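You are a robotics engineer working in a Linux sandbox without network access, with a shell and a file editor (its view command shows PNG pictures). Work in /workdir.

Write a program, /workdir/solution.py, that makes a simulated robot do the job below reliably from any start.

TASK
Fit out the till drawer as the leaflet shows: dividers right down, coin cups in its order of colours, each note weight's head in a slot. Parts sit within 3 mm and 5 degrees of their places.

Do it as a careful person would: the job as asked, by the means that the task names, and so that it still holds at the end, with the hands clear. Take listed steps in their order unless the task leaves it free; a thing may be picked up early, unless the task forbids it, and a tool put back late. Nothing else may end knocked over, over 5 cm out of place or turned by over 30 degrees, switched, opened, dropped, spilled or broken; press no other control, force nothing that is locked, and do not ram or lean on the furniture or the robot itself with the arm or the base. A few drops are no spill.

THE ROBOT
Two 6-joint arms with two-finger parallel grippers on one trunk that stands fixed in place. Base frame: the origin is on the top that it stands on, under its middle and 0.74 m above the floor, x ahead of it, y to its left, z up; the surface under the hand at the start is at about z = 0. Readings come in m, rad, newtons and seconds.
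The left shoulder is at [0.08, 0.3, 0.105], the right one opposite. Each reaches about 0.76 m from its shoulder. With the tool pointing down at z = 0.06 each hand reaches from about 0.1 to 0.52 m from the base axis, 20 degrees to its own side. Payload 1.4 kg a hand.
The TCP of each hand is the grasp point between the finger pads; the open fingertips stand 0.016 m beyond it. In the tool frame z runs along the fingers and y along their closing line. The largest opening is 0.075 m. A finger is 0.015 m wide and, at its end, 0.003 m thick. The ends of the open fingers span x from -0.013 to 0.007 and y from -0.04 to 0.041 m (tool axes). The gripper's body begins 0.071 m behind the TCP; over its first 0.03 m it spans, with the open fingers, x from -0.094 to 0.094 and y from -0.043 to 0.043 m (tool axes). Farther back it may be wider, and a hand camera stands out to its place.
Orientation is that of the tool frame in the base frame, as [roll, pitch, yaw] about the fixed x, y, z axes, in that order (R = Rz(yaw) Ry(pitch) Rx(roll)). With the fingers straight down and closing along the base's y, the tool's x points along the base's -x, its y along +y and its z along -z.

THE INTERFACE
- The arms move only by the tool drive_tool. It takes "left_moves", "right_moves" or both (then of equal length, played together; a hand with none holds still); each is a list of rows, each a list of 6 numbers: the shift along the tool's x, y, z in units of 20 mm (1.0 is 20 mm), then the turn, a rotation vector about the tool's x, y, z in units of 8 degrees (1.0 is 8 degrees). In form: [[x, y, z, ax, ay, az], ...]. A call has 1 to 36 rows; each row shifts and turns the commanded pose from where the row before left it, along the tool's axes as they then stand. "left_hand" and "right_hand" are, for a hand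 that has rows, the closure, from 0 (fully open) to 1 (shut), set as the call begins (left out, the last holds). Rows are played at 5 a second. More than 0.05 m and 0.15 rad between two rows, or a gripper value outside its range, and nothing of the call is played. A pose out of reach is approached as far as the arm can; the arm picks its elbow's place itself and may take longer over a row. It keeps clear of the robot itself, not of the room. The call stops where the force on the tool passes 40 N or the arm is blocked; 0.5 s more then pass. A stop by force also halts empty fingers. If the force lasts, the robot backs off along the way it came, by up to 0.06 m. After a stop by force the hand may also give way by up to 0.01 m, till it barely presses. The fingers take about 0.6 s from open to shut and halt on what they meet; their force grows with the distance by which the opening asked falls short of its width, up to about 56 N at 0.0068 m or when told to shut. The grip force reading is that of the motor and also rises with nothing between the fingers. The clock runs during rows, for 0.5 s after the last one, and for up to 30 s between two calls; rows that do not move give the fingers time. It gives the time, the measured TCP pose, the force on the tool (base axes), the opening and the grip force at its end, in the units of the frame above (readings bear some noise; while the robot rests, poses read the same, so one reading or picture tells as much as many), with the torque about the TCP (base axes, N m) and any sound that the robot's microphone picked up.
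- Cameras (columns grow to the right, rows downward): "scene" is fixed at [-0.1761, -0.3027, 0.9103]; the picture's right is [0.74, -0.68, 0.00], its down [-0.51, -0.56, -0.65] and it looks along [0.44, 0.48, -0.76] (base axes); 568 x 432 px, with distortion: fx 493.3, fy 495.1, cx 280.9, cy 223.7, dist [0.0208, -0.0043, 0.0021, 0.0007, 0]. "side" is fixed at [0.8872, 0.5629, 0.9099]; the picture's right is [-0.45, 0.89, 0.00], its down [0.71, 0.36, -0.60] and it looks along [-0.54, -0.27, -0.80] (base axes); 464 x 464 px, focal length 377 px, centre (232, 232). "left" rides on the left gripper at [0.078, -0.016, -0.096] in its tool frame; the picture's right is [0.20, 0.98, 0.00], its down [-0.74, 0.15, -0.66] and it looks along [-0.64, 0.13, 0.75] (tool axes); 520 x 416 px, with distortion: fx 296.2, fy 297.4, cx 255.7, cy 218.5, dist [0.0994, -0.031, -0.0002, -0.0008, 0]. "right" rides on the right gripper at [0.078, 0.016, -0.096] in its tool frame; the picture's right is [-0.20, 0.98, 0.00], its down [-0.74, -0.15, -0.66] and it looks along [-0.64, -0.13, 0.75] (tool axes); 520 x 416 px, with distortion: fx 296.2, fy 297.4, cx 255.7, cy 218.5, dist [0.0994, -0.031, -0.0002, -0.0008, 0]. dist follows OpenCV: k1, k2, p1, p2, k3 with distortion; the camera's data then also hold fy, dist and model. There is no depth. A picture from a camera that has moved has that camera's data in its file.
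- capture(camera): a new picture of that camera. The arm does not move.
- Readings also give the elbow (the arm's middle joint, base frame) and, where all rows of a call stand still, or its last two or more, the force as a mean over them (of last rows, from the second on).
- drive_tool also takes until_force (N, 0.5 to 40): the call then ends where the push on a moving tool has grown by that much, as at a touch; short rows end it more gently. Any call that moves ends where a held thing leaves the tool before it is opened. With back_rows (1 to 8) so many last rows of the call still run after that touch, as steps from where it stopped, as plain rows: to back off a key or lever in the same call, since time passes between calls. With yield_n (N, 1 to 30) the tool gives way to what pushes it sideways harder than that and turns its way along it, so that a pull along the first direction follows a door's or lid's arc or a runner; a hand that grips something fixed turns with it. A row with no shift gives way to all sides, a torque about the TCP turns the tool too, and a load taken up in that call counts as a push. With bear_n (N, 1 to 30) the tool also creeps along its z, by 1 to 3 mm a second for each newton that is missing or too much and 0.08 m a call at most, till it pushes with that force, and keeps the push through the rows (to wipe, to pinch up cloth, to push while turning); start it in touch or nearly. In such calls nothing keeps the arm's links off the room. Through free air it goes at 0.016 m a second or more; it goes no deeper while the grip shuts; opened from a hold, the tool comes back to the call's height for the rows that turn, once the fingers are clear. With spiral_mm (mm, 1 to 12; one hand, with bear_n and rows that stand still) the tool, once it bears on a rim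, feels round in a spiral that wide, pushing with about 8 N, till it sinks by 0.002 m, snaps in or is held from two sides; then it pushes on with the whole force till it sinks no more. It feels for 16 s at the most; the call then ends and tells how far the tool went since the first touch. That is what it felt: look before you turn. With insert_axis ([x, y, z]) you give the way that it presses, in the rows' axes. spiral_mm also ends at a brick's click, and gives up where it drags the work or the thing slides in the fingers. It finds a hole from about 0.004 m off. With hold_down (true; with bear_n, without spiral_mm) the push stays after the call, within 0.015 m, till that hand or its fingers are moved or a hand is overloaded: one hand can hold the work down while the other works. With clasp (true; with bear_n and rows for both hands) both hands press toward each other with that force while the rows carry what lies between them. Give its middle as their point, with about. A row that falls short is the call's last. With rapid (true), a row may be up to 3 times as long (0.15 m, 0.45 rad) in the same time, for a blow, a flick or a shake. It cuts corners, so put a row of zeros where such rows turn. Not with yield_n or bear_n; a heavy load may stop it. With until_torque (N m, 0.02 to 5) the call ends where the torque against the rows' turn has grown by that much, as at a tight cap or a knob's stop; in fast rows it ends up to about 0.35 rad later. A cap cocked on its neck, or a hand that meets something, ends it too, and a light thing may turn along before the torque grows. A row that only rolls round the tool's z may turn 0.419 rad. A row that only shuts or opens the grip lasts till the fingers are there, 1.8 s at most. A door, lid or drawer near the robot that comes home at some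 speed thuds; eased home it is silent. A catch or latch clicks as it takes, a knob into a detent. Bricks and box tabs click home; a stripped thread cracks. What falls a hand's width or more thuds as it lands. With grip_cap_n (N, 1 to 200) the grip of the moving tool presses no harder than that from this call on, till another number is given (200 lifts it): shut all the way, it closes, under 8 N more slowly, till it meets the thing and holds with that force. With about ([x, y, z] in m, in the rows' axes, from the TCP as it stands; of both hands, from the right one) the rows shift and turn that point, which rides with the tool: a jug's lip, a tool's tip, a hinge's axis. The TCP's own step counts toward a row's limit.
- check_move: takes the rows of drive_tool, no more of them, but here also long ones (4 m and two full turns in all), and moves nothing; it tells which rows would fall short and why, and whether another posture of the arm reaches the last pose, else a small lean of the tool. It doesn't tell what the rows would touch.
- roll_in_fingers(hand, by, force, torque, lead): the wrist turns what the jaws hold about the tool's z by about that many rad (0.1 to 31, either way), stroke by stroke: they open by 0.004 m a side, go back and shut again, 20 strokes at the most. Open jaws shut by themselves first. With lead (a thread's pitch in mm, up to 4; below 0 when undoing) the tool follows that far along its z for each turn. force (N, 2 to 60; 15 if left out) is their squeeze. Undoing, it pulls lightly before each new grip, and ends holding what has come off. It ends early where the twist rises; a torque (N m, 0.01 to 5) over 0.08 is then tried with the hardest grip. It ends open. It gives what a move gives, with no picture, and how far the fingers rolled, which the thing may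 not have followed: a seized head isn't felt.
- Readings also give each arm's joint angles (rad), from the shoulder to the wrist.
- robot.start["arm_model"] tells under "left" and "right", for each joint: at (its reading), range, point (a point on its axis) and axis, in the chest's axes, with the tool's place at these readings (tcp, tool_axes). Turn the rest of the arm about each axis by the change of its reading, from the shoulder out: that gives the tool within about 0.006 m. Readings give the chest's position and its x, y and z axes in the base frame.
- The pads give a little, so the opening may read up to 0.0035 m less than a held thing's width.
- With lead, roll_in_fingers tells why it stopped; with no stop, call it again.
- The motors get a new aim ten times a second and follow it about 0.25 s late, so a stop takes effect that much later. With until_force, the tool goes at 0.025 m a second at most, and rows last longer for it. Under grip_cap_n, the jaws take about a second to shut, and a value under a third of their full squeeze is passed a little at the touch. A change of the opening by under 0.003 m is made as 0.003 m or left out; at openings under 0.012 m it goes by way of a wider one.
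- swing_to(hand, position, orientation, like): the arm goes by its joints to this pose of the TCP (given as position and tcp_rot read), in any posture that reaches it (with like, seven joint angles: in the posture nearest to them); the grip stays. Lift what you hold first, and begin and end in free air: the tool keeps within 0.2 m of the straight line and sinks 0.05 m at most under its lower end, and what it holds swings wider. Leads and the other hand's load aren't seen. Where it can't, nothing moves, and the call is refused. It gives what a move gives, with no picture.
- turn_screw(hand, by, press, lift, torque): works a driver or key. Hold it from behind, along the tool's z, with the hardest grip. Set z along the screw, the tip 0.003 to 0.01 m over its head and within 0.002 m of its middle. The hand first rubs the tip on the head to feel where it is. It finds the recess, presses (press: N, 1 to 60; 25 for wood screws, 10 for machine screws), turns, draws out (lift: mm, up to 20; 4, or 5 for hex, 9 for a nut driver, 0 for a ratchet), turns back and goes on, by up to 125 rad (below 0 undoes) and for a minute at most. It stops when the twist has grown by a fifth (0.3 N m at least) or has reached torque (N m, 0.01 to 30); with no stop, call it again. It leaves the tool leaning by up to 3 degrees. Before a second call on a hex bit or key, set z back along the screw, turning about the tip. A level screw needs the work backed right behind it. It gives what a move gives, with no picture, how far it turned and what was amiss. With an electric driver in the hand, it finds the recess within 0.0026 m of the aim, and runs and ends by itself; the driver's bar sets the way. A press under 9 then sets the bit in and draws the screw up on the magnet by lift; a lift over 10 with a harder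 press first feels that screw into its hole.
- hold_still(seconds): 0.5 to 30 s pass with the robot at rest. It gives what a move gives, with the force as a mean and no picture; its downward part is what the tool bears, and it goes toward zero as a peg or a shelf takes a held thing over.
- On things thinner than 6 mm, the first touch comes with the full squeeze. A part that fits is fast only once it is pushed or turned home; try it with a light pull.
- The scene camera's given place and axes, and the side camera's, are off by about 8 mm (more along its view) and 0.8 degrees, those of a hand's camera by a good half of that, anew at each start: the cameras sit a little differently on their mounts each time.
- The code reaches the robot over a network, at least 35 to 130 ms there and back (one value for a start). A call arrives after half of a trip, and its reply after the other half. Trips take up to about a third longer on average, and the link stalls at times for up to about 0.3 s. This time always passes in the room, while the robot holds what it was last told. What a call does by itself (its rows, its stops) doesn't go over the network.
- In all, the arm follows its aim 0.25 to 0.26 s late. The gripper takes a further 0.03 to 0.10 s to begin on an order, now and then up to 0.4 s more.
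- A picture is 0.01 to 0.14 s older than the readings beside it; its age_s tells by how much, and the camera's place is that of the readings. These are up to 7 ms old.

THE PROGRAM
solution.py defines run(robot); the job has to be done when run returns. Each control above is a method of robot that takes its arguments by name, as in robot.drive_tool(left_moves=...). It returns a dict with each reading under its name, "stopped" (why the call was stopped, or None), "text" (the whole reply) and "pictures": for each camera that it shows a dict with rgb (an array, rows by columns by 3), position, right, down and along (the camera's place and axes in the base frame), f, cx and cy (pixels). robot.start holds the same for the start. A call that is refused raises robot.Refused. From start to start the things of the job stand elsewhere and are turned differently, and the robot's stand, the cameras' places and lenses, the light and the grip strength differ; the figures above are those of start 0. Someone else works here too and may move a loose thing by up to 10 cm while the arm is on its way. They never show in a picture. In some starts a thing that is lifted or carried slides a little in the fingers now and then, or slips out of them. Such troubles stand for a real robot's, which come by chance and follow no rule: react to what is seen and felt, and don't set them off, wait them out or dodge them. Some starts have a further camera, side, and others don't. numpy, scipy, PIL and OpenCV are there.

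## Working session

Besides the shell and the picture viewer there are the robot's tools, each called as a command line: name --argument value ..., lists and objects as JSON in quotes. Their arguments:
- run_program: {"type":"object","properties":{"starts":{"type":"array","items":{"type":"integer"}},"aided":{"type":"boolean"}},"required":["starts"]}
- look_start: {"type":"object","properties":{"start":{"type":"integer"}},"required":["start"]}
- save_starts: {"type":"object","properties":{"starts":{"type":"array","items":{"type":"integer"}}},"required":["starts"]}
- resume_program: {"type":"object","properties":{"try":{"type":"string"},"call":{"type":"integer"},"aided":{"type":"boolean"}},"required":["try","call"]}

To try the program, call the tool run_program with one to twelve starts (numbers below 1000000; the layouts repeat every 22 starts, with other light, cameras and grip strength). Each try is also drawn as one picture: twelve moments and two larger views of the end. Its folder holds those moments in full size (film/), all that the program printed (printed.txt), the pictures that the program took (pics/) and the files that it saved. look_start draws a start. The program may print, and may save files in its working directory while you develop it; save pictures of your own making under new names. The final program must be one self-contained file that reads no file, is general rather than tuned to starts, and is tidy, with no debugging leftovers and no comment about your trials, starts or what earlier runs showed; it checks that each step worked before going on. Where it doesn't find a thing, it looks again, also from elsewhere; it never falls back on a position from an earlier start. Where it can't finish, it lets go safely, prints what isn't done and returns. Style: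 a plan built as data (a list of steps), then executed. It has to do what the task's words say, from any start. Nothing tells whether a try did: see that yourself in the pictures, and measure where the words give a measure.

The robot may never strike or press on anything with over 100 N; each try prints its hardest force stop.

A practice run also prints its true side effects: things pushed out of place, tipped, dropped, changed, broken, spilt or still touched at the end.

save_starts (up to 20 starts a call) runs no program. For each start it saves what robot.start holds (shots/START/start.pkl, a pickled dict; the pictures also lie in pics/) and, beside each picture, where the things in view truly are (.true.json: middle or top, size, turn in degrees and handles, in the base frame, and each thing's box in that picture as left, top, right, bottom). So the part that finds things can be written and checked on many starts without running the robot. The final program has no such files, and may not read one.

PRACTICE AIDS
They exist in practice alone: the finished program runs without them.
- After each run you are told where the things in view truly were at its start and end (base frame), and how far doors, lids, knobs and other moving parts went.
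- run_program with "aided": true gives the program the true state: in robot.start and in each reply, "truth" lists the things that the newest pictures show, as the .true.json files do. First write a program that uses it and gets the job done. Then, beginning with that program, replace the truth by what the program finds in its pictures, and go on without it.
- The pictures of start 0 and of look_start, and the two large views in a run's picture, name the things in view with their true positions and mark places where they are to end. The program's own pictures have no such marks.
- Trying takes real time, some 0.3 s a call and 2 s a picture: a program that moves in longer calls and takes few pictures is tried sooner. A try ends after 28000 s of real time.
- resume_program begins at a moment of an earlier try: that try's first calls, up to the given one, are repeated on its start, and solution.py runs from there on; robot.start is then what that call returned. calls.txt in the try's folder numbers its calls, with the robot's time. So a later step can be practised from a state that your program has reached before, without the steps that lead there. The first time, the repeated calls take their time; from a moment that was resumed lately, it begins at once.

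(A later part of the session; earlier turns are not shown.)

```bash
cd /workdir && cat src/a_geometry.py src/b_parts.py src/c_kinematics.py
```

```text
"""Fit out the till drawer: dividers, coin cups and note weights, as the leaflet shows.

The arms are soft and their readings are off by degrees, so all fine work is guided by the
hand cameras.  Edge models of the parts are fitted to every picture, and one Kalman filter
keeps the poses of the parts, the errors of the arms and the places of the cameras.
Lengths are in metres and angles in radians; poses are 4 x 4 matrices.
"""
import itertools
from collections import namedtuple

import cv2
import numpy as np
from scipy.sparse.csgraph import shortest_path
from scipy.spatial.transform import Rotation

MM = 1e-3
DEG = np.pi / 180
HANDS = ("left", "right")


class Trouble(Exception):
    """A step did not work."""


# ---------------------------------------------------------------- poses

def pose(position=(0, 0, 0), turn=(0, 0, 0)):
    """The pose with this position and this rotation vector."""
    matrix = np.eye(4)
    matrix[:3, :3] = cv2.Rodrigues(np.array(turn, float))[0]
    matrix[:3, 3] = position
    return matrix


def flat_pose(x, y, yaw=0.0, z=0.0):
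    return pose((x, y, z), (0, 0, yaw))


def pose_of(rotation, position):
    matrix = np.eye(4)
    matrix[:3, :3] = Rotation.from_matrix(rotation).as_matrix()
    matrix[:3, 3] = position
    return matrix


def inverse(matrix):
    out = np.zeros_like(matrix)
    back = np.swapaxes(matrix[..., :3, :3], -1, -2)
    out[..., :3, :3] = back
    out[..., :3, 3] = -(back @ matrix[..., :3, 3:])[..., 0]
    out[..., 3, 3] = 1
    return out


def carry(matrix, points):
    """The points, given in the pose's own frame, in the frame outside it."""
    return np.asarray(points) @ matrix[:3, :3].T + matrix[:3, 3]


def from_twist(twist):
    return pose(twist[:3], twist[3:])


def to_twist(matrix):
    return np.r_[matrix[:3, 3], Rotation.from_matrix(matrix[:3, :3]).as_rotvec()]


def adjoint(matrix):
    """Takes a small shift and turn from the pose's own frame to the frame outside it."""
    out = np.zeros((6, 6))
    out[:3, :3] = out[3:, 3:] = matrix[:3, :3]
    out[:3, 3:] = np.cross(matrix[:3, 3], matrix[:3, :3].T).T
    return out


def turns(axis, angles):
    """Rotation matrices about one coordinate axis, for an array of angles."""
    angles = np.asarray(angles, float)
    out = np.zeros(angles.shape + (3, 3))
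    i, j = (axis + 1) % 3, (axis + 2) % 3
    out[..., axis, axis] = 1
    out[..., i, i] = out[..., j, j] = np.cos(angles)
    out[..., j, i] = np.sin(angles)
    out[..., i, j] = -np.sin(angles)
    return out


def yaw_of(matrix):
    return np.arctan2(matrix[1, 0], matrix[0, 0])


def wrap(angle):
    return (angle + np.pi) % (2 * np.pi) - np.pi


def unit(vector):
    return vector / (np.linalg.norm(vector, axis=-1, keepdims=True) + 1e-12)


def lifted(matrix, height):
    out = np.array(matrix)
    out[..., 2, 3] += height
    return out



# ---------------------------------------------------------------- the things of the job

Edges = namedtuple("Edges", "points ways faces length")


class Shape:
    """A body made of boxes and upright posts, given in millimetres, with samples of its edges.

    A box is (x0, x1, y0, y1, z0, z1) and a post (x, y, radius, z0, z1).  Each edge sample has
    a point, the edge's direction, and the ways that lead from it over its two faces.
    """

    def __init__(self, boxes, posts=(), solid=None, spacing=2.0):
        self.boxes = np.array(boxes, float).reshape(-1, 3, 2) * MM
        self.posts = np.array(posts, float).reshape(-1, 5) * MM
        around = [[(x - r, x + r), (y - r, y + r), (z0, z1)] for x, y, r, z0, z1 in self.posts]
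        self.solid = np.array(list(self.boxes) + around) if solid is None else np.reshape(solid, (-1, 3, 2)) * MM
        self.bounds = np.stack([self.solid[..., 0].min(0), self.solid[..., 1].max(0)], -1)
        self.corners = np.array(list(itertools.product(*self.bounds)))
        self.middle = self.bounds.mean(1)
        self.radius = np.linalg.norm(self.corners[0] - self.middle)
        self.sharp = self.sample_edges(spacing * MM)

    def holds(self, points):
        spans = points[:, None, :, None] - self.boxes
        return ((spans[..., 0] > 0) & (spans[..., 1] < 0)).all(2).any(1)

    def sample_edges(self, spacing):
        """Samples the edges that stand out, leaving out the seams between boxes."""
        rows = []
        for box, axis, i, j in itertools.product(self.boxes, range(3), (0, 1), (0, 1)):
            way, first, second = np.eye(3)[[axis, (axis + 1) % 3, (axis + 2) % 3]]
            size = box[axis, 1] - box[axis, 0]
            count = max(1, round(size / spacing))
            points = (np.outer(box[axis, 0] + (np.arange(count) + 0.5) * size / count, way)
                      + first * box[:, i] + second * box[:, j])
            filled = sum(self.holds(points + 0.2 * MM * (a * first + b * second)).astype(int)
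                         for a in (-1, 1) for b in (-1, 1))
            rows += [np.r_[point, way, first * (1 - 2 * i), second * (1 - 2 * j), size / count]
                     for point in points[filled == 1]]
        rows = np.array(rows)
        return Edges(rows[:, :3], rows[:, 3:6], rows[:, 6:12].reshape(-1, 2, 3), rows[:, 12])

    def edges(self, eye):
        """The sharp edges, and the outlines of the posts as they are seen from this point."""
        parts = [self.sharp]
        for x, y, radius, low, high in self.posts:
            toward = np.arctan2(eye[1] - y, eye[0] - x)
            count = 10
            share = (np.arange(count) + 0.5) / count
            up = np.tile([0.0, 0.0, 1.0], (count, 1))
            for side in (-1, 1):
                out = turns(2, np.full(count, toward + side * np.pi / 2))[..., 0]
                points = [x, y, 0] + radius * out + up * (low + share * (high - low))[:, None]
                parts.append(Edges(points, up, np.stack([-out, -out], 1), np.full(count, (high - low) / count)))
            rim = turns(2, toward + np.pi * (0.6 + 0.8 * share))
            parts.append(Edges([x, y, high] + (radius - 0.4 * MM) * rim[..., 0], rim[..., 1],
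                               np.stack([-rim[..., 0]] * 2, 1), np.full(count, 0.8 * np.pi * radius / count)))
        return Edges(*map(np.concatenate, zip(*parts)))

    def hides(self, eye, points):
        """Whether the body stands between the eye and each point."""
        rays = points - eye
        reach = np.linalg.norm(rays, axis=1)
        rays = rays / reach[:, None] + 1e-12
        reach = reach - 0.6 * MM
        cuts = (self.boxes - eye[:, None])[None] / rays[:, None, :, None]
        enter = np.minimum(cuts[..., 0], cuts[..., 1]).max(2)
        leave = np.maximum(cuts[..., 0], cuts[..., 1]).min(2)
        hidden = ((leave > enter + 1e-5) & (enter < reach[:, None]) & (leave > 0)).any(1)
        for x, y, radius, low, high in self.posts:
            offset = eye[:2] - (x, y)
            flat, near = (rays[:, :2] ** 2).sum(1), rays[:, :2] @ offset
            square = near ** 2 - flat * (offset @ offset - (radius - 0.5 * MM) ** 2)
            half = np.sqrt(np.maximum(square, 0))
            ends = np.sort((np.array([low, high]) - eye[2]) / rays[:, 2:], 1)
            enter, leave = np.maximum((-near - half) / flat, ends[:, 0]), np.minimum((half - near) / flat, ends[:, 1])
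            hidden |= (leave > enter) & (enter < reach) & (leave > 0)
        return hidden

    def distance(self, points):
        """From each point to the body; below zero inside it."""
        solid = self.solid
        beyond = np.abs(points[..., None, :] - solid.mean(2)) - (solid[..., 1] - solid[..., 0]) / 2
        return (np.linalg.norm(np.maximum(beyond, 0), axis=-1) + np.minimum(beyond.max(-1), 0)).min(-1)


def between(half, gaps):
    """The stretches from -half to half that the gaps, each a (middle, width), leave."""
    ends = [-half] + [middle + side * width / 2 for middle, width in sorted(gaps) for side in (-1, 1)] + [half]
    return list(zip(ends[::2], ends[1::2]))


CROSSINGS = (-84, 0, 84)             # the short dividers' places along the drawer, in mm
BAYS = (-126, -42, 42, 126)          # the middles of the compartments between them
LONG_AT = -43                        # the long divider's place across the drawer
RACK_SLOTS = (-75, -25, 25, 75)
FLOOR, RIM = 8 * MM, 60 * MM         # the drawer's floor and the top of its walls
DIVIDER_HEIGHT = 46 * MM


def drawer_shape():
    """The origin is under the middle of the inside; y runs from the green front to the back."""
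    grooves = [(x, 7) for x in CROSSINGS]
    boxes = [(-185, 185, -140, -124, 0, 66), (-177, 177, -124, 134, 0, 8), (-177, 177, -124, -118, 8, 60),
             (-177, 177, 127.5, 134, 8, 60), (-177, -171, -118, 112, 8, 60), (171, 177, -118, 112, 8, 60)]
    boxes += [(*x, -118, -112, 8, 60) for x in between(171, grooves)]
    boxes += [(*x, *y, 8, 60) for x in ((-171, -165), (165, 171)) for y in between(112, [(LONG_AT, 7)])]
    boxes += [(*x, 112, 118, 8, 60) for x in between(177, grooves + [(x, 7.4) for x in BAYS])]
    boxes += [(*x, 118, 127.5, 8, 60) for x in between(177, [(x, 15.4) for x in BAYS])]
    solid = boxes[:2] + [(-177, 177, -124, -112, 0, 60), (-177, 177, 112, 134, 0, 60), (-177, -165, -124, 134, 0, 60),
                         (165, 177, -124, 134, 0, 60), (-12, 12, -162, -140, 0, 46)]
    return Shape(boxes, solid=solid, spacing=3)


def divider_shape(half, notches, low, high):
    """Along x, standing on z = 0; the notches are cut between the heights low and high."""
    whole = (high, 46) if low == 0 else (0, low)
    boxes = [(-half, half, -3, 3, *whole)] + [(*x, -3, 3, low, high) for x in between(half, notches)]
    return Shape(boxes, solid=[(-half, half, -3, 3, 0, 46)])


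DRAWER = drawer_shape()
RACK = Shape([(-95, 95, -80, 80, 0, 6)] + [(*x, -80, 80, 6, 18) for x in between(95, [(x, 8) for x in RACK_SLOTS])],
             solid=[(-95, 95, -80, 80, 0, 18)], spacing=3)
LONG = divider_shape(169, [(x, 8) for x in CROSSINGS], 22.5, 46)
SHORT = divider_shape(116, [(LONG_AT, 7)], 0, 23.4)
CUP = Shape([(-38, 38, -32, 32, 0, 3), (-38, 38, -32, -29.4, 3, 38), (-38, 38, 29.4, 32, 3, 38),
             (-38, -35.4, -29.4, 29.4, 3, 38), (35.4, 38, -29.4, 29.4, 3, 38), (-2, 2, -29.4, 29.4, 3, 38)])
WEIGHT = Shape([(-8, 8, -55, 39, 0, 3), (-2, 2, 33, 39, 3, 17), (-2, 2, 39, 49, 0, 17), (-6, 6, 49, 54.7, 0, 17)],
               posts=[(0, -0.8, 3.5, 3, 22), (0, -0.8, 6, 22, 42)], spacing=1.5)
LEAFLET = Shape([(-210, 210, 0, 1, 0, 298), (64, 188, -0.5, 0, 26, 114)],          # the sheet and its plan view
                solid=[(-212, 212, -4, 4, -12, 302), (-212, 212, 0, 175, -12, 200)], spacing=4)
LEAFLET_LEAN = pose((0, 0, 10 * MM), (-30 * DEG, 0, 0))
PLAN_CUPS = [(x * MM, 0, 40 * MM) for x in (81.7, 111.7, 141.7, 171.7)]            # where the plan shows the cups

# Colours against the table's: a line through (log red/green, log blue/green), its width, and the log brightness.
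Paint = namedtuple("Paint", "line width levels")
PAINTS = {
    "table": Paint([(-0.02, 0.03), (0.02, -0.03)], 0.04, (-1.2, 0.6)),
    "wood": Paint([(0.17, -0.28), (0.42, -0.57)], 0.065, (-1.0, 1.2)),
    "green": Paint([(-0.14, -0.22), (0.0, -0.24)], 0.07, (-1.6, 0.4)),
    "walnut": Paint([(0.24, -0.26), (0.43, -0.55)], 0.07, (-2.0, -0.1)),
    "birch": Paint([(0.16, -0.28), (0.24, -0.36)], 0.05, (-0.6, 0.9)),
    "brass": Paint([(0.06, -0.12), (0.12, -0.42), (0.27, -0.65), (0.38, -1.0)], 0.09, (-1.4, 1.5)),
    "red": Paint([(0.5, -0.12), (1.6, -0.45)], 0.14, (-2.6, 0.5)),
    "yellow": Paint([(0.25, -0.6), (0.33, -1.1), (0.45, -1.9)], 0.1, (-2.0, 0.5)),
    "blue": Paint([(-0.14, 0.24), (-0.6, 0.55)], 0.07, (-2.2, 0.1)),
    "white": Paint([(0.08, -0.1), (0.15, -0.2)], 0.045, (-1.0, 1.2)),
}
CUP_COLOURS = ("red", "yellow", "blue", "white")

# ---------------------------------------------------------------- the arms' kinematics

JOINTS = [0, 1, 3, 4, 5, 6]          # the third of the seven readings is no joint
LINK_MASSES = (1.5, 1.0, 0.5, 0.4, 0.9)
Frames = namedtuple("Frames", "tool points axes link")


class Chain:
    """One arm: base yaw, three pitch joints, wrist yaw and roll.  Works on arrays of postures."""

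    def __init__(self, start, hand):
        model = start["arm_model"][hand]
        at = np.array(model["at"])[JOINTS]
        points = np.array(model["point"])[JOINTS] + start["chest position"]
        axes = unit(np.array(model["axis"])[JOINTS])
        self.limits = np.array(model["range"])[JOINTS]
        self.sense = np.sign(axes[0, 2])
        self.base = np.array([points[0, 0], points[0, 1], points[1, 2]])
        self.reach_out = np.linalg.norm(points[1] - self.base)
        upper, fore = points[2] - points[1], points[3] - points[2]
        self.upper, self.fore = np.linalg.norm(upper), np.linalg.norm(fore)
        self.bend = at[2] - np.arccos(unit(upper) @ unit(fore))
        along = unit(np.cross(axes[4], axes[3])) * self.sense
        self.wrist = (points[4] - points[3]) @ along
        tcp = np.array(model["tcp"]) + start["chest position"]
        self.tip = np.array(model["tool_axes"]) @ (tcp - points[3] - self.wrist * along)
        self.tip[1] = 0

    def frames(self, q):
        """The tool's pose, a point and the axis of each joint, and the axes of the wrist link."""
        q = np.asarray(q, float)
        heading = turns(2, self.sense * q[..., 0])
        out, across, up = heading[..., 0], heading[..., 1], heading[..., 2]

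        def leaning(angle):
            return np.sin(angle)[..., None] * out + np.cos(angle)[..., None] * up

        shoulder = self.base + self.reach_out * out
        elbow = shoulder + self.upper * leaning(q[..., 1])
        wrist = elbow + self.fore * leaning(q[..., 1] + q[..., 2] - self.bend)
        link = heading @ turns(1, q[..., 1:4].sum(-1))
        centre = wrist + self.wrist * link[..., 2]
        hand = link @ turns(0, self.sense * (q[..., 4] - np.pi / 2)) @ turns(2, self.sense * q[..., 5])
        tool = np.zeros(q.shape[:-1] + (4, 4))
        tool[..., :3, :3], tool[..., :3, 3], tool[..., 3, 3] = hand, centre + hand @ self.tip, 1
        points = np.stack([self.base + 0 * out, shoulder, elbow, wrist, centre, centre], -2)
        axes = np.stack([self.sense * up, across, across, across,
                         self.sense * link[..., 0], self.sense * hand[..., 2]], -2)
        return Frames(tool, points, axes, link)

    def tool(self, q):
        return self.frames(q).tool

    def solve(self, tool):
        """The postures for these tool poses; NaN where the arm is too short."""
        centre = tool[..., :3, 3] - tool[..., :3, :3] @ self.tip - self.base
        yaw = np.arctan2(centre[..., 1], centre[..., 0])
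        local = turns(2, -yaw) @ tool[..., :3, :3]
        pitch = np.arctan2(local[..., 0, 2], local[..., 2, 2]) % (2 * np.pi)
        out = np.hypot(centre[..., 0], centre[..., 1]) - self.reach_out - self.wrist * np.sin(pitch)
        up = centre[..., 2] - self.wrist * np.cos(pitch)
        cosine = (out ** 2 + up ** 2 - self.upper ** 2 - self.fore ** 2) / (2 * self.upper * self.fore)
        knee = np.where(np.abs(cosine) < 1, np.arccos(np.clip(cosine, -1, 1)), np.nan)
        shoulder = np.arctan2(out, up) - np.arctan2(self.fore * np.sin(knee), self.upper + self.fore * cosine)
        elbow = knee + self.bend
        return np.stack([self.sense * yaw, shoulder, elbow, pitch - shoulder - elbow,
                         np.pi / 2 - self.sense * np.arcsin(np.clip(local[..., 1, 2], -1, 1)),
                         self.sense * np.arctan2(local[..., 1, 0], local[..., 1, 1])], -1)

    def jacobian(self, q):
        """The tool's shift and turn, in its own axes, for a small turn of each joint."""
        frames = self.frames(q)
        back = frames.tool[:3, :3].T
        return np.vstack([back @ np.cross(frames.axes, frames.tool[:3, 3] - frames.points).T,
                          back @ frames.axes.T])

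    def load(self, q):
        """The torque of the arm's own weight on each joint."""
        frames = self.frames(q)
        joints = frames.points
        palm = frames.tool[..., :3, 3] + frames.tool[..., :3, :3] @ np.array([-0.03, 0, -0.1])
        middles = [(joints[..., i, :] + joints[..., i + 1, :]) / 2 for i in (1, 2, 3)]
        torque = np.zeros(np.shape(q))
        for last, (mass, middle) in enumerate(zip(LINK_MASSES, middles + [joints[..., 4, :], palm]), 2):
            moments = np.cross(middle[..., None, :] - joints[..., :last, :], [0, 0, -9.81 * mass])
            torque[..., :last] += (moments * frames.axes[..., :last, :]).sum(-1)
        return torque

    def margin(self, q):
        """How far the postures are from the joints' ends and from a straight elbow."""
        room = np.minimum(q - self.limits[:, 0], self.limits[:, 1] - q).min(-1)
        return np.nan_to_num(np.minimum(room, (q[..., 2] - self.bend - 0.25) / 2), nan=-1.0)


    def balls(self, q, opening):
        """The middles of the balls that enclose the fingers, the hand and the arm."""
        frames = self.frames(q)
        joints, tool = frames.points, frames.tool
        local = HAND_BALLS[:, :3] * [1, -self.sense, 1] + np.outer(HAND_BALLS[:, 4], [0, -self.sense * opening / 2, 0])
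        hand = local @ np.swapaxes(tool[..., :3, :3], -1, -2) + tool[..., None, :3, 3]
        base, shoulder, elbow, wrist, centre = (joints[..., i, :] for i in range(5))
        forearm = (frames.link @ turns(1, -np.asarray(q)[..., 3]))[..., 2] * self.fore * np.cos(self.bend)
        motor = centre - 0.085 * frames.link[..., 0]
        ends = np.stack([base, shoulder, elbow, wrist - forearm, wrist, centre, motor], -2)
        link, share = ARM_BALLS[:, 0].astype(int), ARM_BALLS[:, 1:2]
        return np.concatenate([hand, ends[..., link, :] * (1 - share) + ends[..., link + 1, :] * share], -2)


def hand_balls():
    """Rows of x, y, z and radius in the left tool's frame, and the side to which the ball opens."""
    finger = [(13, 3, (-3, 3)), (7, 4, (-8, -2, 4)), (0, 5.5, (-13, -5, 3)), (-10, 8, (-20, -9, 1)),
              (-22, 11, (-28, -14, -1)), (-38, 15, (-44, -24, -4)), (-56, 18, (-78, -54, -30, -6)),
              (-72, 21, (-76, -44, -12))]
    rows = [(x, side * 0.85 * radius, z, radius, side) for z, radius, xs in finger for x in xs for side in (-1, 1)]
    rows += [(-44, 0, z, 38, 0) for z in (-95, -130, -165)]
    rows += [(0, 0, -120, 18, 0), (25, -5, -125, 18, 0), (50, -10, -122, 18, 0), (82, -17, -104, 30, 0)]
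    return np.array(rows, float) * [MM, MM, MM, MM, 1]


HAND_BALLS = hand_balls()
ARM_BALLS = np.array([(link, share, radius) for link, radius, shares in (
    (5, 0.038, [0.5, 1]), (4, 0.042, [0.5, 1]), (3, 0.042, np.linspace(0.2, 1, 5)), (2, 0.05, [0.7]),
    (1, 0.047, np.linspace(1, 0.2, 5)), (0, 0.06, [0.5])) for share in shares])
BALL_RADII = np.r_[HAND_BALLS[:, 3], ARM_BALLS[:, 2]]
```

```bash
cd /workdir && cat src/d_estimate.py src/e_arm.py
```

```text
# ---------------------------------------------------------------- what is believed, and how firmly

class Estimate:
    """A Kalman filter over the small errors of all that is known only roughly."""

    SIZE = 168

    def __init__(self):
        self.spread = np.zeros((self.SIZE, self.SIZE))
        self.members, self.used = [], 0

    def enrol(self, member, count):
        self.members.append(member)
        self.used += count
        return slice(self.used - count, self.used)

    def fade(self, slots, keep, sigmas):
        """Keeps that share of these errors and adds fresh ones."""
        self.spread[slots] *= np.reshape(keep, (-1, 1))
        self.spread[:, slots] *= keep
        self.spread[slots, slots] += np.diag(np.square(sigmas))

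    def save(self):
        return self.spread.copy(), [dict(vars(member)) for member in self.members]

    def restore(self, saved):
        self.spread = saved[0].copy()
        for member, state in zip(self.members, saved[1]):
            vars(member).update(state)

    def absorb(self, jacobian, information, pull):
        """Takes in a measurement, given as the curvature and the slope of its log-likelihood."""
        cross = self.spread @ jacobian.T
        gain = cross @ np.linalg.inv(np.eye(len(pull)) + information @ jacobian @ cross)
        self.spread -= gain @ information @ cross.T
        self.spread = (self.spread + self.spread.T) / 2
        for member in self.members:
            member.correct((gain @ pull)[member.slots])


def sigmas_of(shift_mm, turn_deg):
    return np.r_[np.ones(3) * shift_mm * MM, np.ones(3) * turn_deg * DEG]


class Frame:
    """A pose that is known roughly, in the base frame or in a parent that carries it."""

    def __init__(self, estimate):
        self.estimate, self.slots = estimate, estimate.enrol(self, 6)
        self.parent = self.local = None

    @property
    def pose(self):
        return self.local if self.parent is None else self.parent.pose @ self.local

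    def put(self, local, sigmas, parent=None):
        self.parent, self.local = parent, local
        self.estimate.fade(self.slots, 0, sigmas)

    def loosen(self, sigmas):
        self.estimate.fade(self.slots, 1, sigmas)

    def attach(self, parent):
        """Stays where it is, but from now on moves with this parent."""
        change = np.eye(Estimate.SIZE)
        change[self.slots] = self.jacobian(parent)
        self.estimate.spread = change @ self.estimate.spread @ change.T
        self.parent, self.local = parent, self.seen_from(parent)

    def shift(self, by):
        """Moves by an exactly known pose, given in its own frame."""
        change = np.eye(Estimate.SIZE)
        change[self.slots, self.slots] = adjoint(inverse(by))
        self.estimate.spread = change @ self.estimate.spread @ change.T
        self.local = self.local @ by

    def expect(self, local, sigmas):
        """Takes in that the pose in the parent is about this one."""
        information = np.diag(1 / np.square(sigmas))
        self.estimate.absorb(self.jacobian(self.parent), information,
                             information @ to_twist(inverse(self.local) @ local))

    def seen_from(self, other):
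        return self.pose if other is None else inverse(other.pose) @ self.pose

    def jacobian(self, other=None):
        """How the pose, as seen from the other frame, shifts and turns with the filter's errors."""
        if other is not None:
            return self.jacobian() - adjoint(inverse(self.seen_from(other))) @ other.jacobian()
        out = np.zeros((6, Estimate.SIZE))
        out[:, self.slots] = np.eye(6)
        return out if self.parent is None else out + adjoint(inverse(self.local)) @ self.parent.jacobian()

    def spread(self, other=None):
        jacobian = self.jacobian(other)
        return jacobian @ self.estimate.spread @ jacobian.T

    def correct(self, step):
        if self.local is not None:
            self.local = self.local @ from_twist(step)


class Tool:
    """The true pose of a hand: each joint is off its reading by an offset, a sag and some slack."""

    SAG = np.array([0, 1, 8, 6, 4, 4]) * 1e-3             # rad for each N m
    SLACK = np.array([4, 2, 2.5, 3, 3.5, 3.5]) * 1e-3

    def __init__(self, estimate, chain):
        self.estimate, self.chain, self.slots = estimate, chain, estimate.enrol(self, 18)
        self.slack = slice(self.slots.stop - 6, self.slots.stop)
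        self.errors = np.array([np.zeros(6), self.SAG, np.zeros(6)])
        estimate.fade(self.slots, 0, np.r_[np.full(6, 0.03), 0, 0.002, 0.004, 0.005, 0.005, 0.005, self.SLACK])
        self.read = self.load = self.posture = self.pose = None

    def error_at(self, q):
        return self.errors[0] + self.errors[1] * self.chain.load(q) + self.errors[2]

    def moved_to(self, read):
        if self.read is not None:
            way = np.abs(read - self.read)
            keep = np.exp(-np.linalg.norm(way) / 0.5) * (1 - 0.15 * np.minimum(way / 0.01, 1))
            self.estimate.fade(self.slack, keep, self.SLACK * np.sqrt(1.002 - keep ** 2))
            self.errors = self.errors * [np.ones(6), np.ones(6), keep]
        self.read, self.load = read, self.chain.load(read)
        self.correct(np.zeros(18))

    def strain(self):
        """Touching something bends the arm in ways that its motors do not read."""
        self.estimate.fade(self.slack, 1, 1.5 * self.SLACK)

    def jacobian(self):
        out = np.zeros((6, Estimate.SIZE))
        out[:, self.slots] = self.chain.jacobian(self.posture) @ np.hstack([np.eye(6), np.diag(self.load), np.eye(6)])
        return out

    def correct(self, step):
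        self.errors = self.errors + step.reshape(3, 6)
        self.posture = self.read + self.errors[0] + self.errors[1] * self.load + self.errors[2]
        self.pose = self.chain.tool(self.posture)


# ---------------------------------------------------------------- driving an arm

FULL_OPENING = 0.075
FRICTION = np.array([7, 17, 17, 12, 12, 12]) * 1e-3      # how far each joint trails its command


def camera_pose(picture):
    return pose_of(np.array([picture["right"], picture["down"], picture["along"]]).T, picture["position"])


class Arm:
    """Takes true postures, allows for the arm's errors and friction, and sends them as rows."""

    def __init__(self, robot, estimate, hand):
        self.robot, self.hand = robot, hand
        self.chain = Chain(robot.start, hand)
        self.tool = Tool(estimate, self.chain)
        self.take_readings(robot.start)
        self.camera = Frame(estimate)
        self.camera.put(inverse(self.chain.tool(self.tool.read)) @ camera_pose(robot.start["pictures"][hand]),
                        sigmas_of(4, 0.4), self.tool)
        self.command, self.held = None, None

    def take_readings(self, reply):
        rotation = Rotation.from_euler("xyz", reply[self.hand + "_tcp_rot"]).as_matrix()
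        read = self.chain.solve(pose_of(rotation, reply[self.hand + "_position"]))
        if np.isnan(read).any():
            read = np.array(reply[self.hand + "_joint angles"])[JOINTS]
        self.tool.moved_to(read)
        self.opening = reply[self.hand + "_opening"]

    def margin(self, q):
        return self.chain.margin(q - self.tool.error_at(np.nan_to_num(q)))

    def take_command(self):
        """Makes the commanded pose a known one again: the pose where the hand stands."""
        here = self.chain.tool(self.tool.read)
        try:
            self.take_readings(self.robot.swing_to(
                hand=self.hand, position=here[:3, 3].tolist(), like=np.insert(self.tool.read, 2, 0).tolist(),
                orientation=Rotation.from_matrix(here[:3, :3]).as_euler("xyz").tolist()))
        except self.robot.Refused:
            pass
        self.command = here

    def send(self, commands, opening=None, **options):
        """Plays one row for each commanded posture.  Tells whether all of them were played."""
        if self.command is None:
            self.take_command()
        if opening is not None:
            options[self.hand + "_hand"] = float(np.clip(1 - opening / FULL_OPENING, 0, 1))
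        rows = []
        for target in self.chain.tool(commands):
            twist = to_twist(inverse(self.command) @ target)
            count = int(max(np.linalg.norm(twist[:3]) / 0.048, np.linalg.norm(twist[3:]) / 0.14)) + 1
            for share in np.arange(count, 0, -1):
                step = to_twist(inverse(self.command) @ target) / share
                rows.append((step / sigmas_of(20, 8)).tolist())
                self.command = self.command @ from_twist(step)
        for first in range(0, len(rows), 36):
            reply = self.robot.drive_tool(**{self.hand + "_moves": rows[first:first + 36]}, **options)
            self.take_readings(reply)
            if reply["stopped"] or "out of reach" in reply["text"]:
                self.command = None
                return False
        return True

    def follow(self, path, opening=None, **options):
        """Goes through these true postures, one a row, commanding ahead of each joint's friction."""
        reads = np.array(path) - self.tool.error_at(np.array(path))
        behind = np.vstack([np.tile(self.tool.read, (3, 1)), reads])[:len(reads)]
        commands = reads + FRICTION * np.clip((reads - behind) / 0.003, -1, 1)
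        commands = np.clip(commands, self.chain.limits[:, 0] + 0.005, self.chain.limits[:, 1] - 0.005)
        return self.send(np.vstack([commands, commands[-1]]), opening, **options)

    def paced(self, corners, pace):
        """Postures along the straight joint moves between the corners, easing in and out."""
        dense = np.vstack([np.linspace(a, b, 20) for a, b in zip(corners, corners[1:])])
        steps = np.maximum(np.linalg.norm(np.diff(self.chain.tool(dense)[:, :3, 3], axis=0), axis=1),
                           0.25 * np.linalg.norm(np.diff(dense, axis=0), axis=1))
        along = np.r_[0, np.cumsum(steps + 1e-9)]
        count = int(along[-1] / pace) + 3
        speeds = np.minimum(np.minimum(np.arange(1, count + 1), np.arange(count, 0, -1)), 3)
        return np.column_stack([np.interp(np.cumsum(speeds) / speeds.sum() * along[-1], along, q) for q in dense.T])

    def glide(self, poses, pace, opening=None, **options):
        """Moves the tool on straight lines through these poses."""
        path, start = [self.tool.posture], self.tool.pose
        for end in poses:
            twist = to_twist(inverse(start) @ end)
            count = int((np.linalg.norm(twist[:3]) + 0.1 * np.linalg.norm(twist[3:])) / 0.015) + 1
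            path += list(self.chain.solve(np.array([start @ from_twist(twist * (i + 1) / count) for i in range(count)])))
            start = end
        if np.isnan(path).any():
            raise Trouble(f"the {self.hand} hand cannot reach")
        return self.follow(self.paced(path, pace), opening, **options)

    def set_fingers(self, opening, **options):
        """Opens or shuts the fingers while the arm stands still."""
        if self.command is None:
            self.take_command()
        return self.send([self.chain.solve(self.command)] * 5, opening, **options)
```

```bash
cd /workdir && cat src/f_room.py src/h_eyes.py
```

```text
# ---------------------------------------------------------------- keeping clear, and finding ways

STAND = Shape([(-400, 45, -50, 50, 0, 1000)])                 # the pole between the arms
UNSEEN = Shape([(-100, 900, -900, 900, 0, 75), (490, 900, -900, 900, 0, 290)])
ROOMY = 14 * MM


class Part(Frame):
    """A thing on the table.  It has no pose until it has been found."""

    def __init__(self, estimate, name, shape, paint, rest=np.eye(4)):
        super().__init__(estimate)
        self.name, self.shape, self.paint, self.rest = name, shape, paint, rest

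    @property
    def known(self):
        return self.local is not None and (not isinstance(self.parent, Part) or self.parent.known)

    @property
    def middle(self):
        return carry(self.pose, self.shape.middle)

    def balls(self, at):
        """Middles and radii of balls that enclose it at this pose."""
        size = np.diff(self.shape.bounds)[:, 0]
        counts = np.ceil(size / 0.024).astype(int)
        grid = [low + (np.arange(n) + 0.5) * side / n for (low, _), side, n in zip(self.shape.bounds, size, counts)]
        middles = np.array(list(itertools.product(*grid)))
        return carry(at, middles), np.full(len(middles), 0.55 * (size / counts).max())


def ball_gaps(middles, radii, others, other_radii):
    """From each ball to the nearest of the other balls."""
    squares = (middles ** 2).sum(-1)[..., None] + (others ** 2).sum(-1) - 2 * middles @ others.T
    return (np.sqrt(np.maximum(squares, 0)) - other_radii).min(-1) - radii


def behind_balls(eye, points, middles, radii):
    """Whether one of the balls stands between the eye and each point.  Also takes arrays of eyes."""
    rays, middles = points - eye[..., None, :], middles - eye[..., None, :]
    reach = np.linalg.norm(rays, axis=-1, keepdims=True)
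    along = (rays / reach) @ np.swapaxes(middles, -1, -2)
    inside = radii ** 2 - (middles ** 2).sum(-1)[..., None, :] + along ** 2
    return ((inside > 0) & (along > 0) & (along < reach)).any(-1)


class Room:
    """The arms and the things around them, as they are believed to stand."""

    def __init__(self, robot):
        self.estimate = Estimate()
        self.arms = {hand: Arm(robot, self.estimate, hand) for hand in HANDS}
        self.random = np.random.default_rng(0)
        self.parts = []
        self.drawer = self.add("drawer", DRAWER, "green wood")
        self.rack = self.add("rack", RACK, "birch")
        self.leaflet = self.add("leaflet", LEAFLET, "white wood", LEAFLET_LEAN)
        self.dividers = [self.add("long divider", LONG, "walnut")] + [
            self.add("short divider", SHORT, "walnut") for _ in CROSSINGS]
        self.cups = {colour: self.add(colour + " cup", CUP, colour) for colour in CUP_COLOURS}
        self.weights = [self.add("note weight", WEIGHT, "brass") for _ in BAYS]
        for divider, x in zip(self.dividers, RACK_SLOTS):
            divider.put(flat_pose(x * MM, 0, np.pi / 2, 6 * MM), sigmas_of([3, 0.6, 0.3], [1.5, 0.2, 0.4]), self.rack)
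        self.surveyed = False

    def add(self, *description):
        self.parts.append(Part(self.estimate, *description))
        return self.parts[-1]

    def family(self, part):
        return [part] + [other for other in self.parts if other.parent is part]

    def other(self, arm):
        return self.arms[HANDS[1 - HANDS.index(arm.hand)]]

    def obstacles(self, but=()):
        held = [arm.held for arm in self.arms.values()]
        found = [(part.shape, part.pose) for part in self.parts if part.known and part not in [*but, *held]]
        return found + [(STAND, np.eye(4))] + ([] if self.surveyed else [(UNSEEN, np.eye(4))])

    def body(self, arm, q=None, opening=None, load=True):
        """The balls of the arm, and of what it holds, in these postures."""
        q = arm.tool.posture if q is None else q
        middles = arm.chain.balls(q, arm.opening if opening is None else opening)
        if arm.held is None or not load:
            return middles, BALL_RADII
        local, radii = arm.held.balls(arm.held.local)
        tool = arm.chain.tool(q)
        held = local @ np.swapaxes(tool[..., :3, :3], -1, -2) + tool[..., None, :3, 3]
        return np.concatenate([held, middles], -2), np.r_[radii, BALL_RADII]

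    def clearance(self, arm, q, opening=None, obstacles=None, load=True, alone=False):
        """The least gap between the arm and anything else, for each of these postures."""
        middles, radii = self.body(arm, q, opening, load)
        front = len(radii) - len(ARM_BALLS)
        folded = np.linalg.norm(middles[..., :front, None, :] - middles[..., None, -6:, :], axis=-1)
        folded = (folded - radii[:front, None] - radii[-6:]).min((-1, -2))
        middles, radii = middles[..., :-1, :], radii[:-1]
        gaps = middles[..., 2] - radii
        radii = np.broadcast_to(radii, gaps.shape)
        for shape, at in self.obstacles() if obstacles is None else obstacles:
            local = carry(inverse(at), middles)
            beyond = np.maximum(local - shape.bounds[:, 1], shape.bounds[:, 0] - local)
            near = np.maximum(np.maximum(beyond[..., 0], beyond[..., 1]), beyond[..., 2]) < radii + 0.04
            gaps[near] = np.minimum(gaps[near], shape.distance(local[near]) - radii[near])
        if not alone:
            gaps = np.minimum(gaps, ball_gaps(middles, radii, *self.body(self.other(arm))) - 0.015)
        return np.minimum(gaps.min(-1), np.minimum(folded, 0.04))

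    def is_free(self, arm, start, end, ends):
        """Whether the straight joint move keeps its distance; near its ends it may have less."""
        path = np.linspace(start, end, int(np.abs(end - start).max() / 0.035) + 3)
        needed = np.full(len(path), ROOMY)
        for posture, gap in ends:
            needed = np.minimum(needed, gap - 2 * MM + 0.03 * np.linalg.norm(path - posture, axis=1))
        return all((self.clearance(arm, path[part]) >= needed[part]).all() for part in (np.s_[2::5], np.s_[:]))

    def route(self, arm, goal):
        """The corners of a short free way to the goal, or None."""
        start = arm.tool.posture
        ends = [(q, self.clearance(arm, q)) for q in (start, goal)]
        if self.is_free(arm, start, goal, ends):
            return [start, goal]
        count = 500
        corners = start + self.random.choice([0, 0, 0.3, 0.5, 0.7, 1, 1], (count, 1)) * (goal - start)
        corners += self.random.uniform(0, 1, (count, 1)) ** 2 * (
            np.array([0, -0.5, -0.3, 0.2, 0, 0]) + self.random.normal(0, 1, (count, 6)) * [0.4, 0.4, 0.4, 0.4, 0.4, 0.6])
        corners = corners[arm.margin(corners) > 0.03]
        nodes = np.vstack([start, goal, corners[self.clearance(arm, corners) > ROOMY][:120]])
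        lengths = np.linalg.norm((nodes[:, None] - nodes) * [1, 1, 1, 0.7, 0.7, 0.4], axis=-1) + 0.05
        checked = set()
        for _ in range(400):
            before = shortest_path(lengths, indices=1, return_predecessors=True)[1]
            if before[0] < 0:
                break
            way = [0]
            while way[-1] != 1:
                way.append(before[way[-1]])
            for a, b in zip(way, way[1:]):
                if (a, b) not in checked and not self.is_free(arm, nodes[a], nodes[b], ends):
                    lengths[a, b] = lengths[b, a] = np.inf
                    break
                checked.add((a, b))
            else:
                return list(nodes[way])
        return None

    def travel(self, arm, goal, opening=None):
        corners = self.route(arm, goal)
        if corners is None:
            raise Trouble(f"no free way for the {arm.hand} arm")
        return arm.follow(arm.paced(corners, 0.022 if arm.held else 0.03), opening)

    def vantages(self, arm, points, distances, avoid=None, subject=None):
        """Free postures from which the arm's camera sees these points, the best first."""
        count, middle = 12000, points.mean(0)
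        uniform = self.random.uniform
        aims = Rotation.from_euler("ZYZ", np.c_[uniform(0, 2 * np.pi, count), np.arccos(uniform(-1, -0.45, count)),
                                                uniform(0, 2 * np.pi, count)])
        away = uniform(*distances, count)
        cameras = np.tile(np.eye(4), (count, 1, 1))
        cameras[:, :3, 3] = middle - away[:, None] * aims.as_matrix()[:, :, 2]
        cameras[:, :3, :3] = (aims * Rotation.from_rotvec(uniform([-0.5, -0.4, 0], [-0.1, 0.4, 0], (count, 3)))).as_matrix()
        postures = arm.chain.solve(cameras @ inverse(arm.camera.local))
        usable = np.flatnonzero(arm.margin(postures) > 0.05)[:500]
        usable = usable[self.clearance(arm, postures[usable]) > 1.5 * ROOMY]
        postures, cameras, away = postures[usable], cameras[usable], away[usable]
        own, radii = self.body(arm, postures)
        eyes = cameras[:, :3, 3]
        local = (points - eyes[:, None]) @ cameras[:, :3, :3]
        seen = (np.abs(local[..., 0]) < 0.76 * local[..., 2]) & (np.abs(local[..., 1]) < 0.64 * local[..., 2])
        seen &= ~behind_balls(eyes, points, own, radii * (np.linalg.norm(own[0] - eyes[0], axis=1) > 0.06)) \
            if len(eyes) else True
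        for balls in [self.body(self.other(arm), load=False)] + ([avoid] if avoid else []):
            seen &= ~behind_balls(eyes, points, *balls)
        effort = np.linalg.norm((postures - arm.tool.posture) * [1, 1, 1, 0.7, 0.7, 0.4], axis=1)
        worth = seen.mean(1) * (distances[0] / away) ** 0.5 * (eyes[:, 2] / away) ** 0.3 - 0.04 * effort
        if avoid:
            worth[ball_gaps(own, radii, *avoid).min(-1) < 0.04] = -1
        best = [i for i in np.argsort(-worth)[:40] if worth[i] > 0]
        for shape, at in self.obstacles([subject]):
            for i in best:
                worth[i] *= 1 - 0.9 * shape.hides(carry(inverse(at), eyes[i]), carry(inverse(at), points)).mean() * (
                    shape is not UNSEEN)
        return [postures[i] for i in sorted(best, key=lambda i: -worth[i])]


# ---------------------------------------------------------------- looking at things

TABLE_TINT = (-0.07, 0.1, -0.65)
GOOD_FIT = 0.4


class Eyes:
    """Takes pictures and brings the room's beliefs into line with them."""

    def __init__(self, robot, room):
        self.robot, self.room = robot, room
        self.cameras = {hand: arm.camera for hand, arm in room.arms.items()}
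        for name, picture in robot.start["pictures"].items():
            if name not in HANDS:
                self.cameras[name] = Frame(room.estimate)
                self.cameras[name].put(camera_pose(picture), sigmas_of([10, 10, 20], 1.0))

        self.table_tints = {name: [] for name in self.cameras}

    def take(self, name):
        return self.develop(name, self.robot.capture(camera=name)["pictures"][name])

    def develop(self, name, picture):
        """Makes a view of a picture, balancing its colours on the table, the bluest large thing in sight."""
        view = View(picture, self.cameras[name])
        points = carry(inverse(view.camera.pose), self.room.random.uniform([0.05, -0.45, 0], [0.55, 0.45, 0], (800, 3)))
        points = points[view.inside(view.project(points)) & (points[:, 2] > 0.05)]
        self.table_tints[name] += list(sample(view.tints, view.project(points[~self.hider(view, None)(points)])))
        tints = np.array(self.table_tints[name] or [TABLE_TINT])
        blueness = tints[:, 1] - tints[:, 0]
        view.tints -= np.median(tints[np.abs(blueness - np.percentile(blueness, 80, method="nearest")) < 0.06], 0)
        return view

    def hider(self, view, part):
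        """A test of whether the robot or another thing hides points, given in the camera's frame."""
        back = inverse(view.camera.pose)
        bodies = [self.room.body(arm, load=False) for arm in self.room.arms.values()]
        middles, radii = carry(back, np.vstack([body[0] for body in bodies])), np.tile(BALL_RADII, 2)
        keep = np.linalg.norm(middles, axis=1) > 0.055
        others = [(other.shape, inverse(back @ other.pose)) for other in self.room.parts
                  if other.known and other is not part]

        def hidden(points):
            eye = np.zeros(3)
            out = behind_balls(eye, points, middles[keep], radii[keep] + MM)
            for shape, into in others:
                middle = carry(inverse(into), shape.middle)
                near = ~out & behind_balls(eye, 10 * points, middle[None], np.array([shape.radius]))
                near |= ~out & (np.linalg.norm(middle) < shape.radius)
                if near.any():
                    out[near] = shape.hides(into[:3, 3], carry(into, points[near]))
            return out
        return hidden

    def believe(self, view, part, found):
        """Takes a fit into the filter, less what the guess had added to it."""
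        jacobian = part.jacobian(view.camera)
        step = to_twist(inverse(part.seen_from(view.camera)) @ found.pose)
        pull = found.information @ step + np.linalg.solve(part.spread(view.camera) + 1e-12 * np.eye(6), step)
        floor = np.diag(sigmas_of(0.15, 0.15 * MM / part.shape.radius / DEG) ** 2)
        soften = np.linalg.inv(np.eye(6) + found.information @ floor)
        self.room.estimate.absorb(jacobian, soften @ found.information, soften @ pull)

    def measure(self, view, part):
        return fit(view, part, part.seen_from(view.camera), part.spread(view.camera),
                   self.hider(view, part), self.room.random)

    def track(self, view):
        """Measures every known thing that shows well enough.  Gives the fits."""
        fits = {}
        for part in sorted((part for part in self.room.parts if part.known), key=lambda part: part.parent is not None):
            fits[part] = found = self.measure(view, part)
            if found.score > GOOD_FIT and found.length > 70 and found.share > 0.3:
                self.believe(view, part, found)
        return fits

    def try_place(self, view, part, at):
        """Puts a thing, with what it carries, about here and fits it to the view.  Tells how well it fits."""
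        part.put(flat_pose(*at), sigmas_of([300, 300, 0.3], [0.1, 0.1, 4 if part.shape.radius > 0.1 else 8]))
        reach = np.linalg.norm(part.pose[:3, 3] - view.camera.pose[:3, 3])
        self.room.estimate.absorb(part.jacobian(view.camera)[:2], np.eye(2) / (0.015 * reach) ** 2, np.zeros(2))
        part.shift(part.rest)
        fits = []
        for member in self.room.family(part):
            fits.append(self.measure(view, member))
            if fits[-1].length > 70 and fits[-1].score > 0.25:
                self.believe(view, member, fits[-1])
        lengths = np.array([found.length for found in fits]) + 1e-9
        score, weakest = np.average([(found.score, found.weakest) for found in fits], 0, lengths)
        return score, np.mean([found.share for found in fits]), lengths.sum(), weakest

    def unexplained(self, view):
        """Marks the pixels that show neither the robot nor a known thing."""
        mask = np.ones(view.image.shape[:2], np.float32)
        back = inverse(view.camera.pose)
        for part in self.room.parts:
            if part.known:
                for box in part.shape.boxes:
                    corners = carry(back @ part.pose, list(itertools.product(*box)))
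                    if corners[:, 2].min() > 0.02:
                        cv2.fillConvexPoly(mask, cv2.convexHull(view.project(corners).round().astype(np.int32)), 0)
        for arm in self.room.arms.values():
            for middle, radius in zip(carry(back, self.room.body(arm, load=False)[0]), BALL_RADII):
                if middle[2] > 1.5 * radius and np.abs(middle[:2]).max() < 1.2 * middle[2]:
                    cv2.circle(mask, view.project(middle).round().astype(int), int(view.focal[0] * radius / middle[2]), 0, -1)
        return cv2.erode(mask, np.ones((5, 5)))

    def candidates(self, view, part):
        estimate, random = self.room.estimate, self.room.random
        members = [(other.shape, part.rest if other is part else other.local, other.paint) for other in self.room.family(part)]
        before, out = estimate.save(), []
        pattern = template(members, random)
        for place in propose(view, pattern, self.unexplained(view), random):
            features = self.try_place(view, part, place)
            at, painted = part.seen_from(view.camera) @ inverse(part.rest), []
            for paint, spots in pattern.marks.items():
                seen = carry(at, spots)
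                seen = seen[view.inside(view.project(seen)) & ~self.hider(view, part)(seen)
                            & ~part.shape.hides(inverse(at @ part.rest)[:3, 3], carry(inverse(part.rest), spots))]
                painted.append((sample(view.paint(paint), view.project(seen)).sum() + 0.5) / (len(seen) + 1))
            out.append((*features, min(painted), part.seen_from(view.camera)))
            estimate.restore(before)
        return out
```

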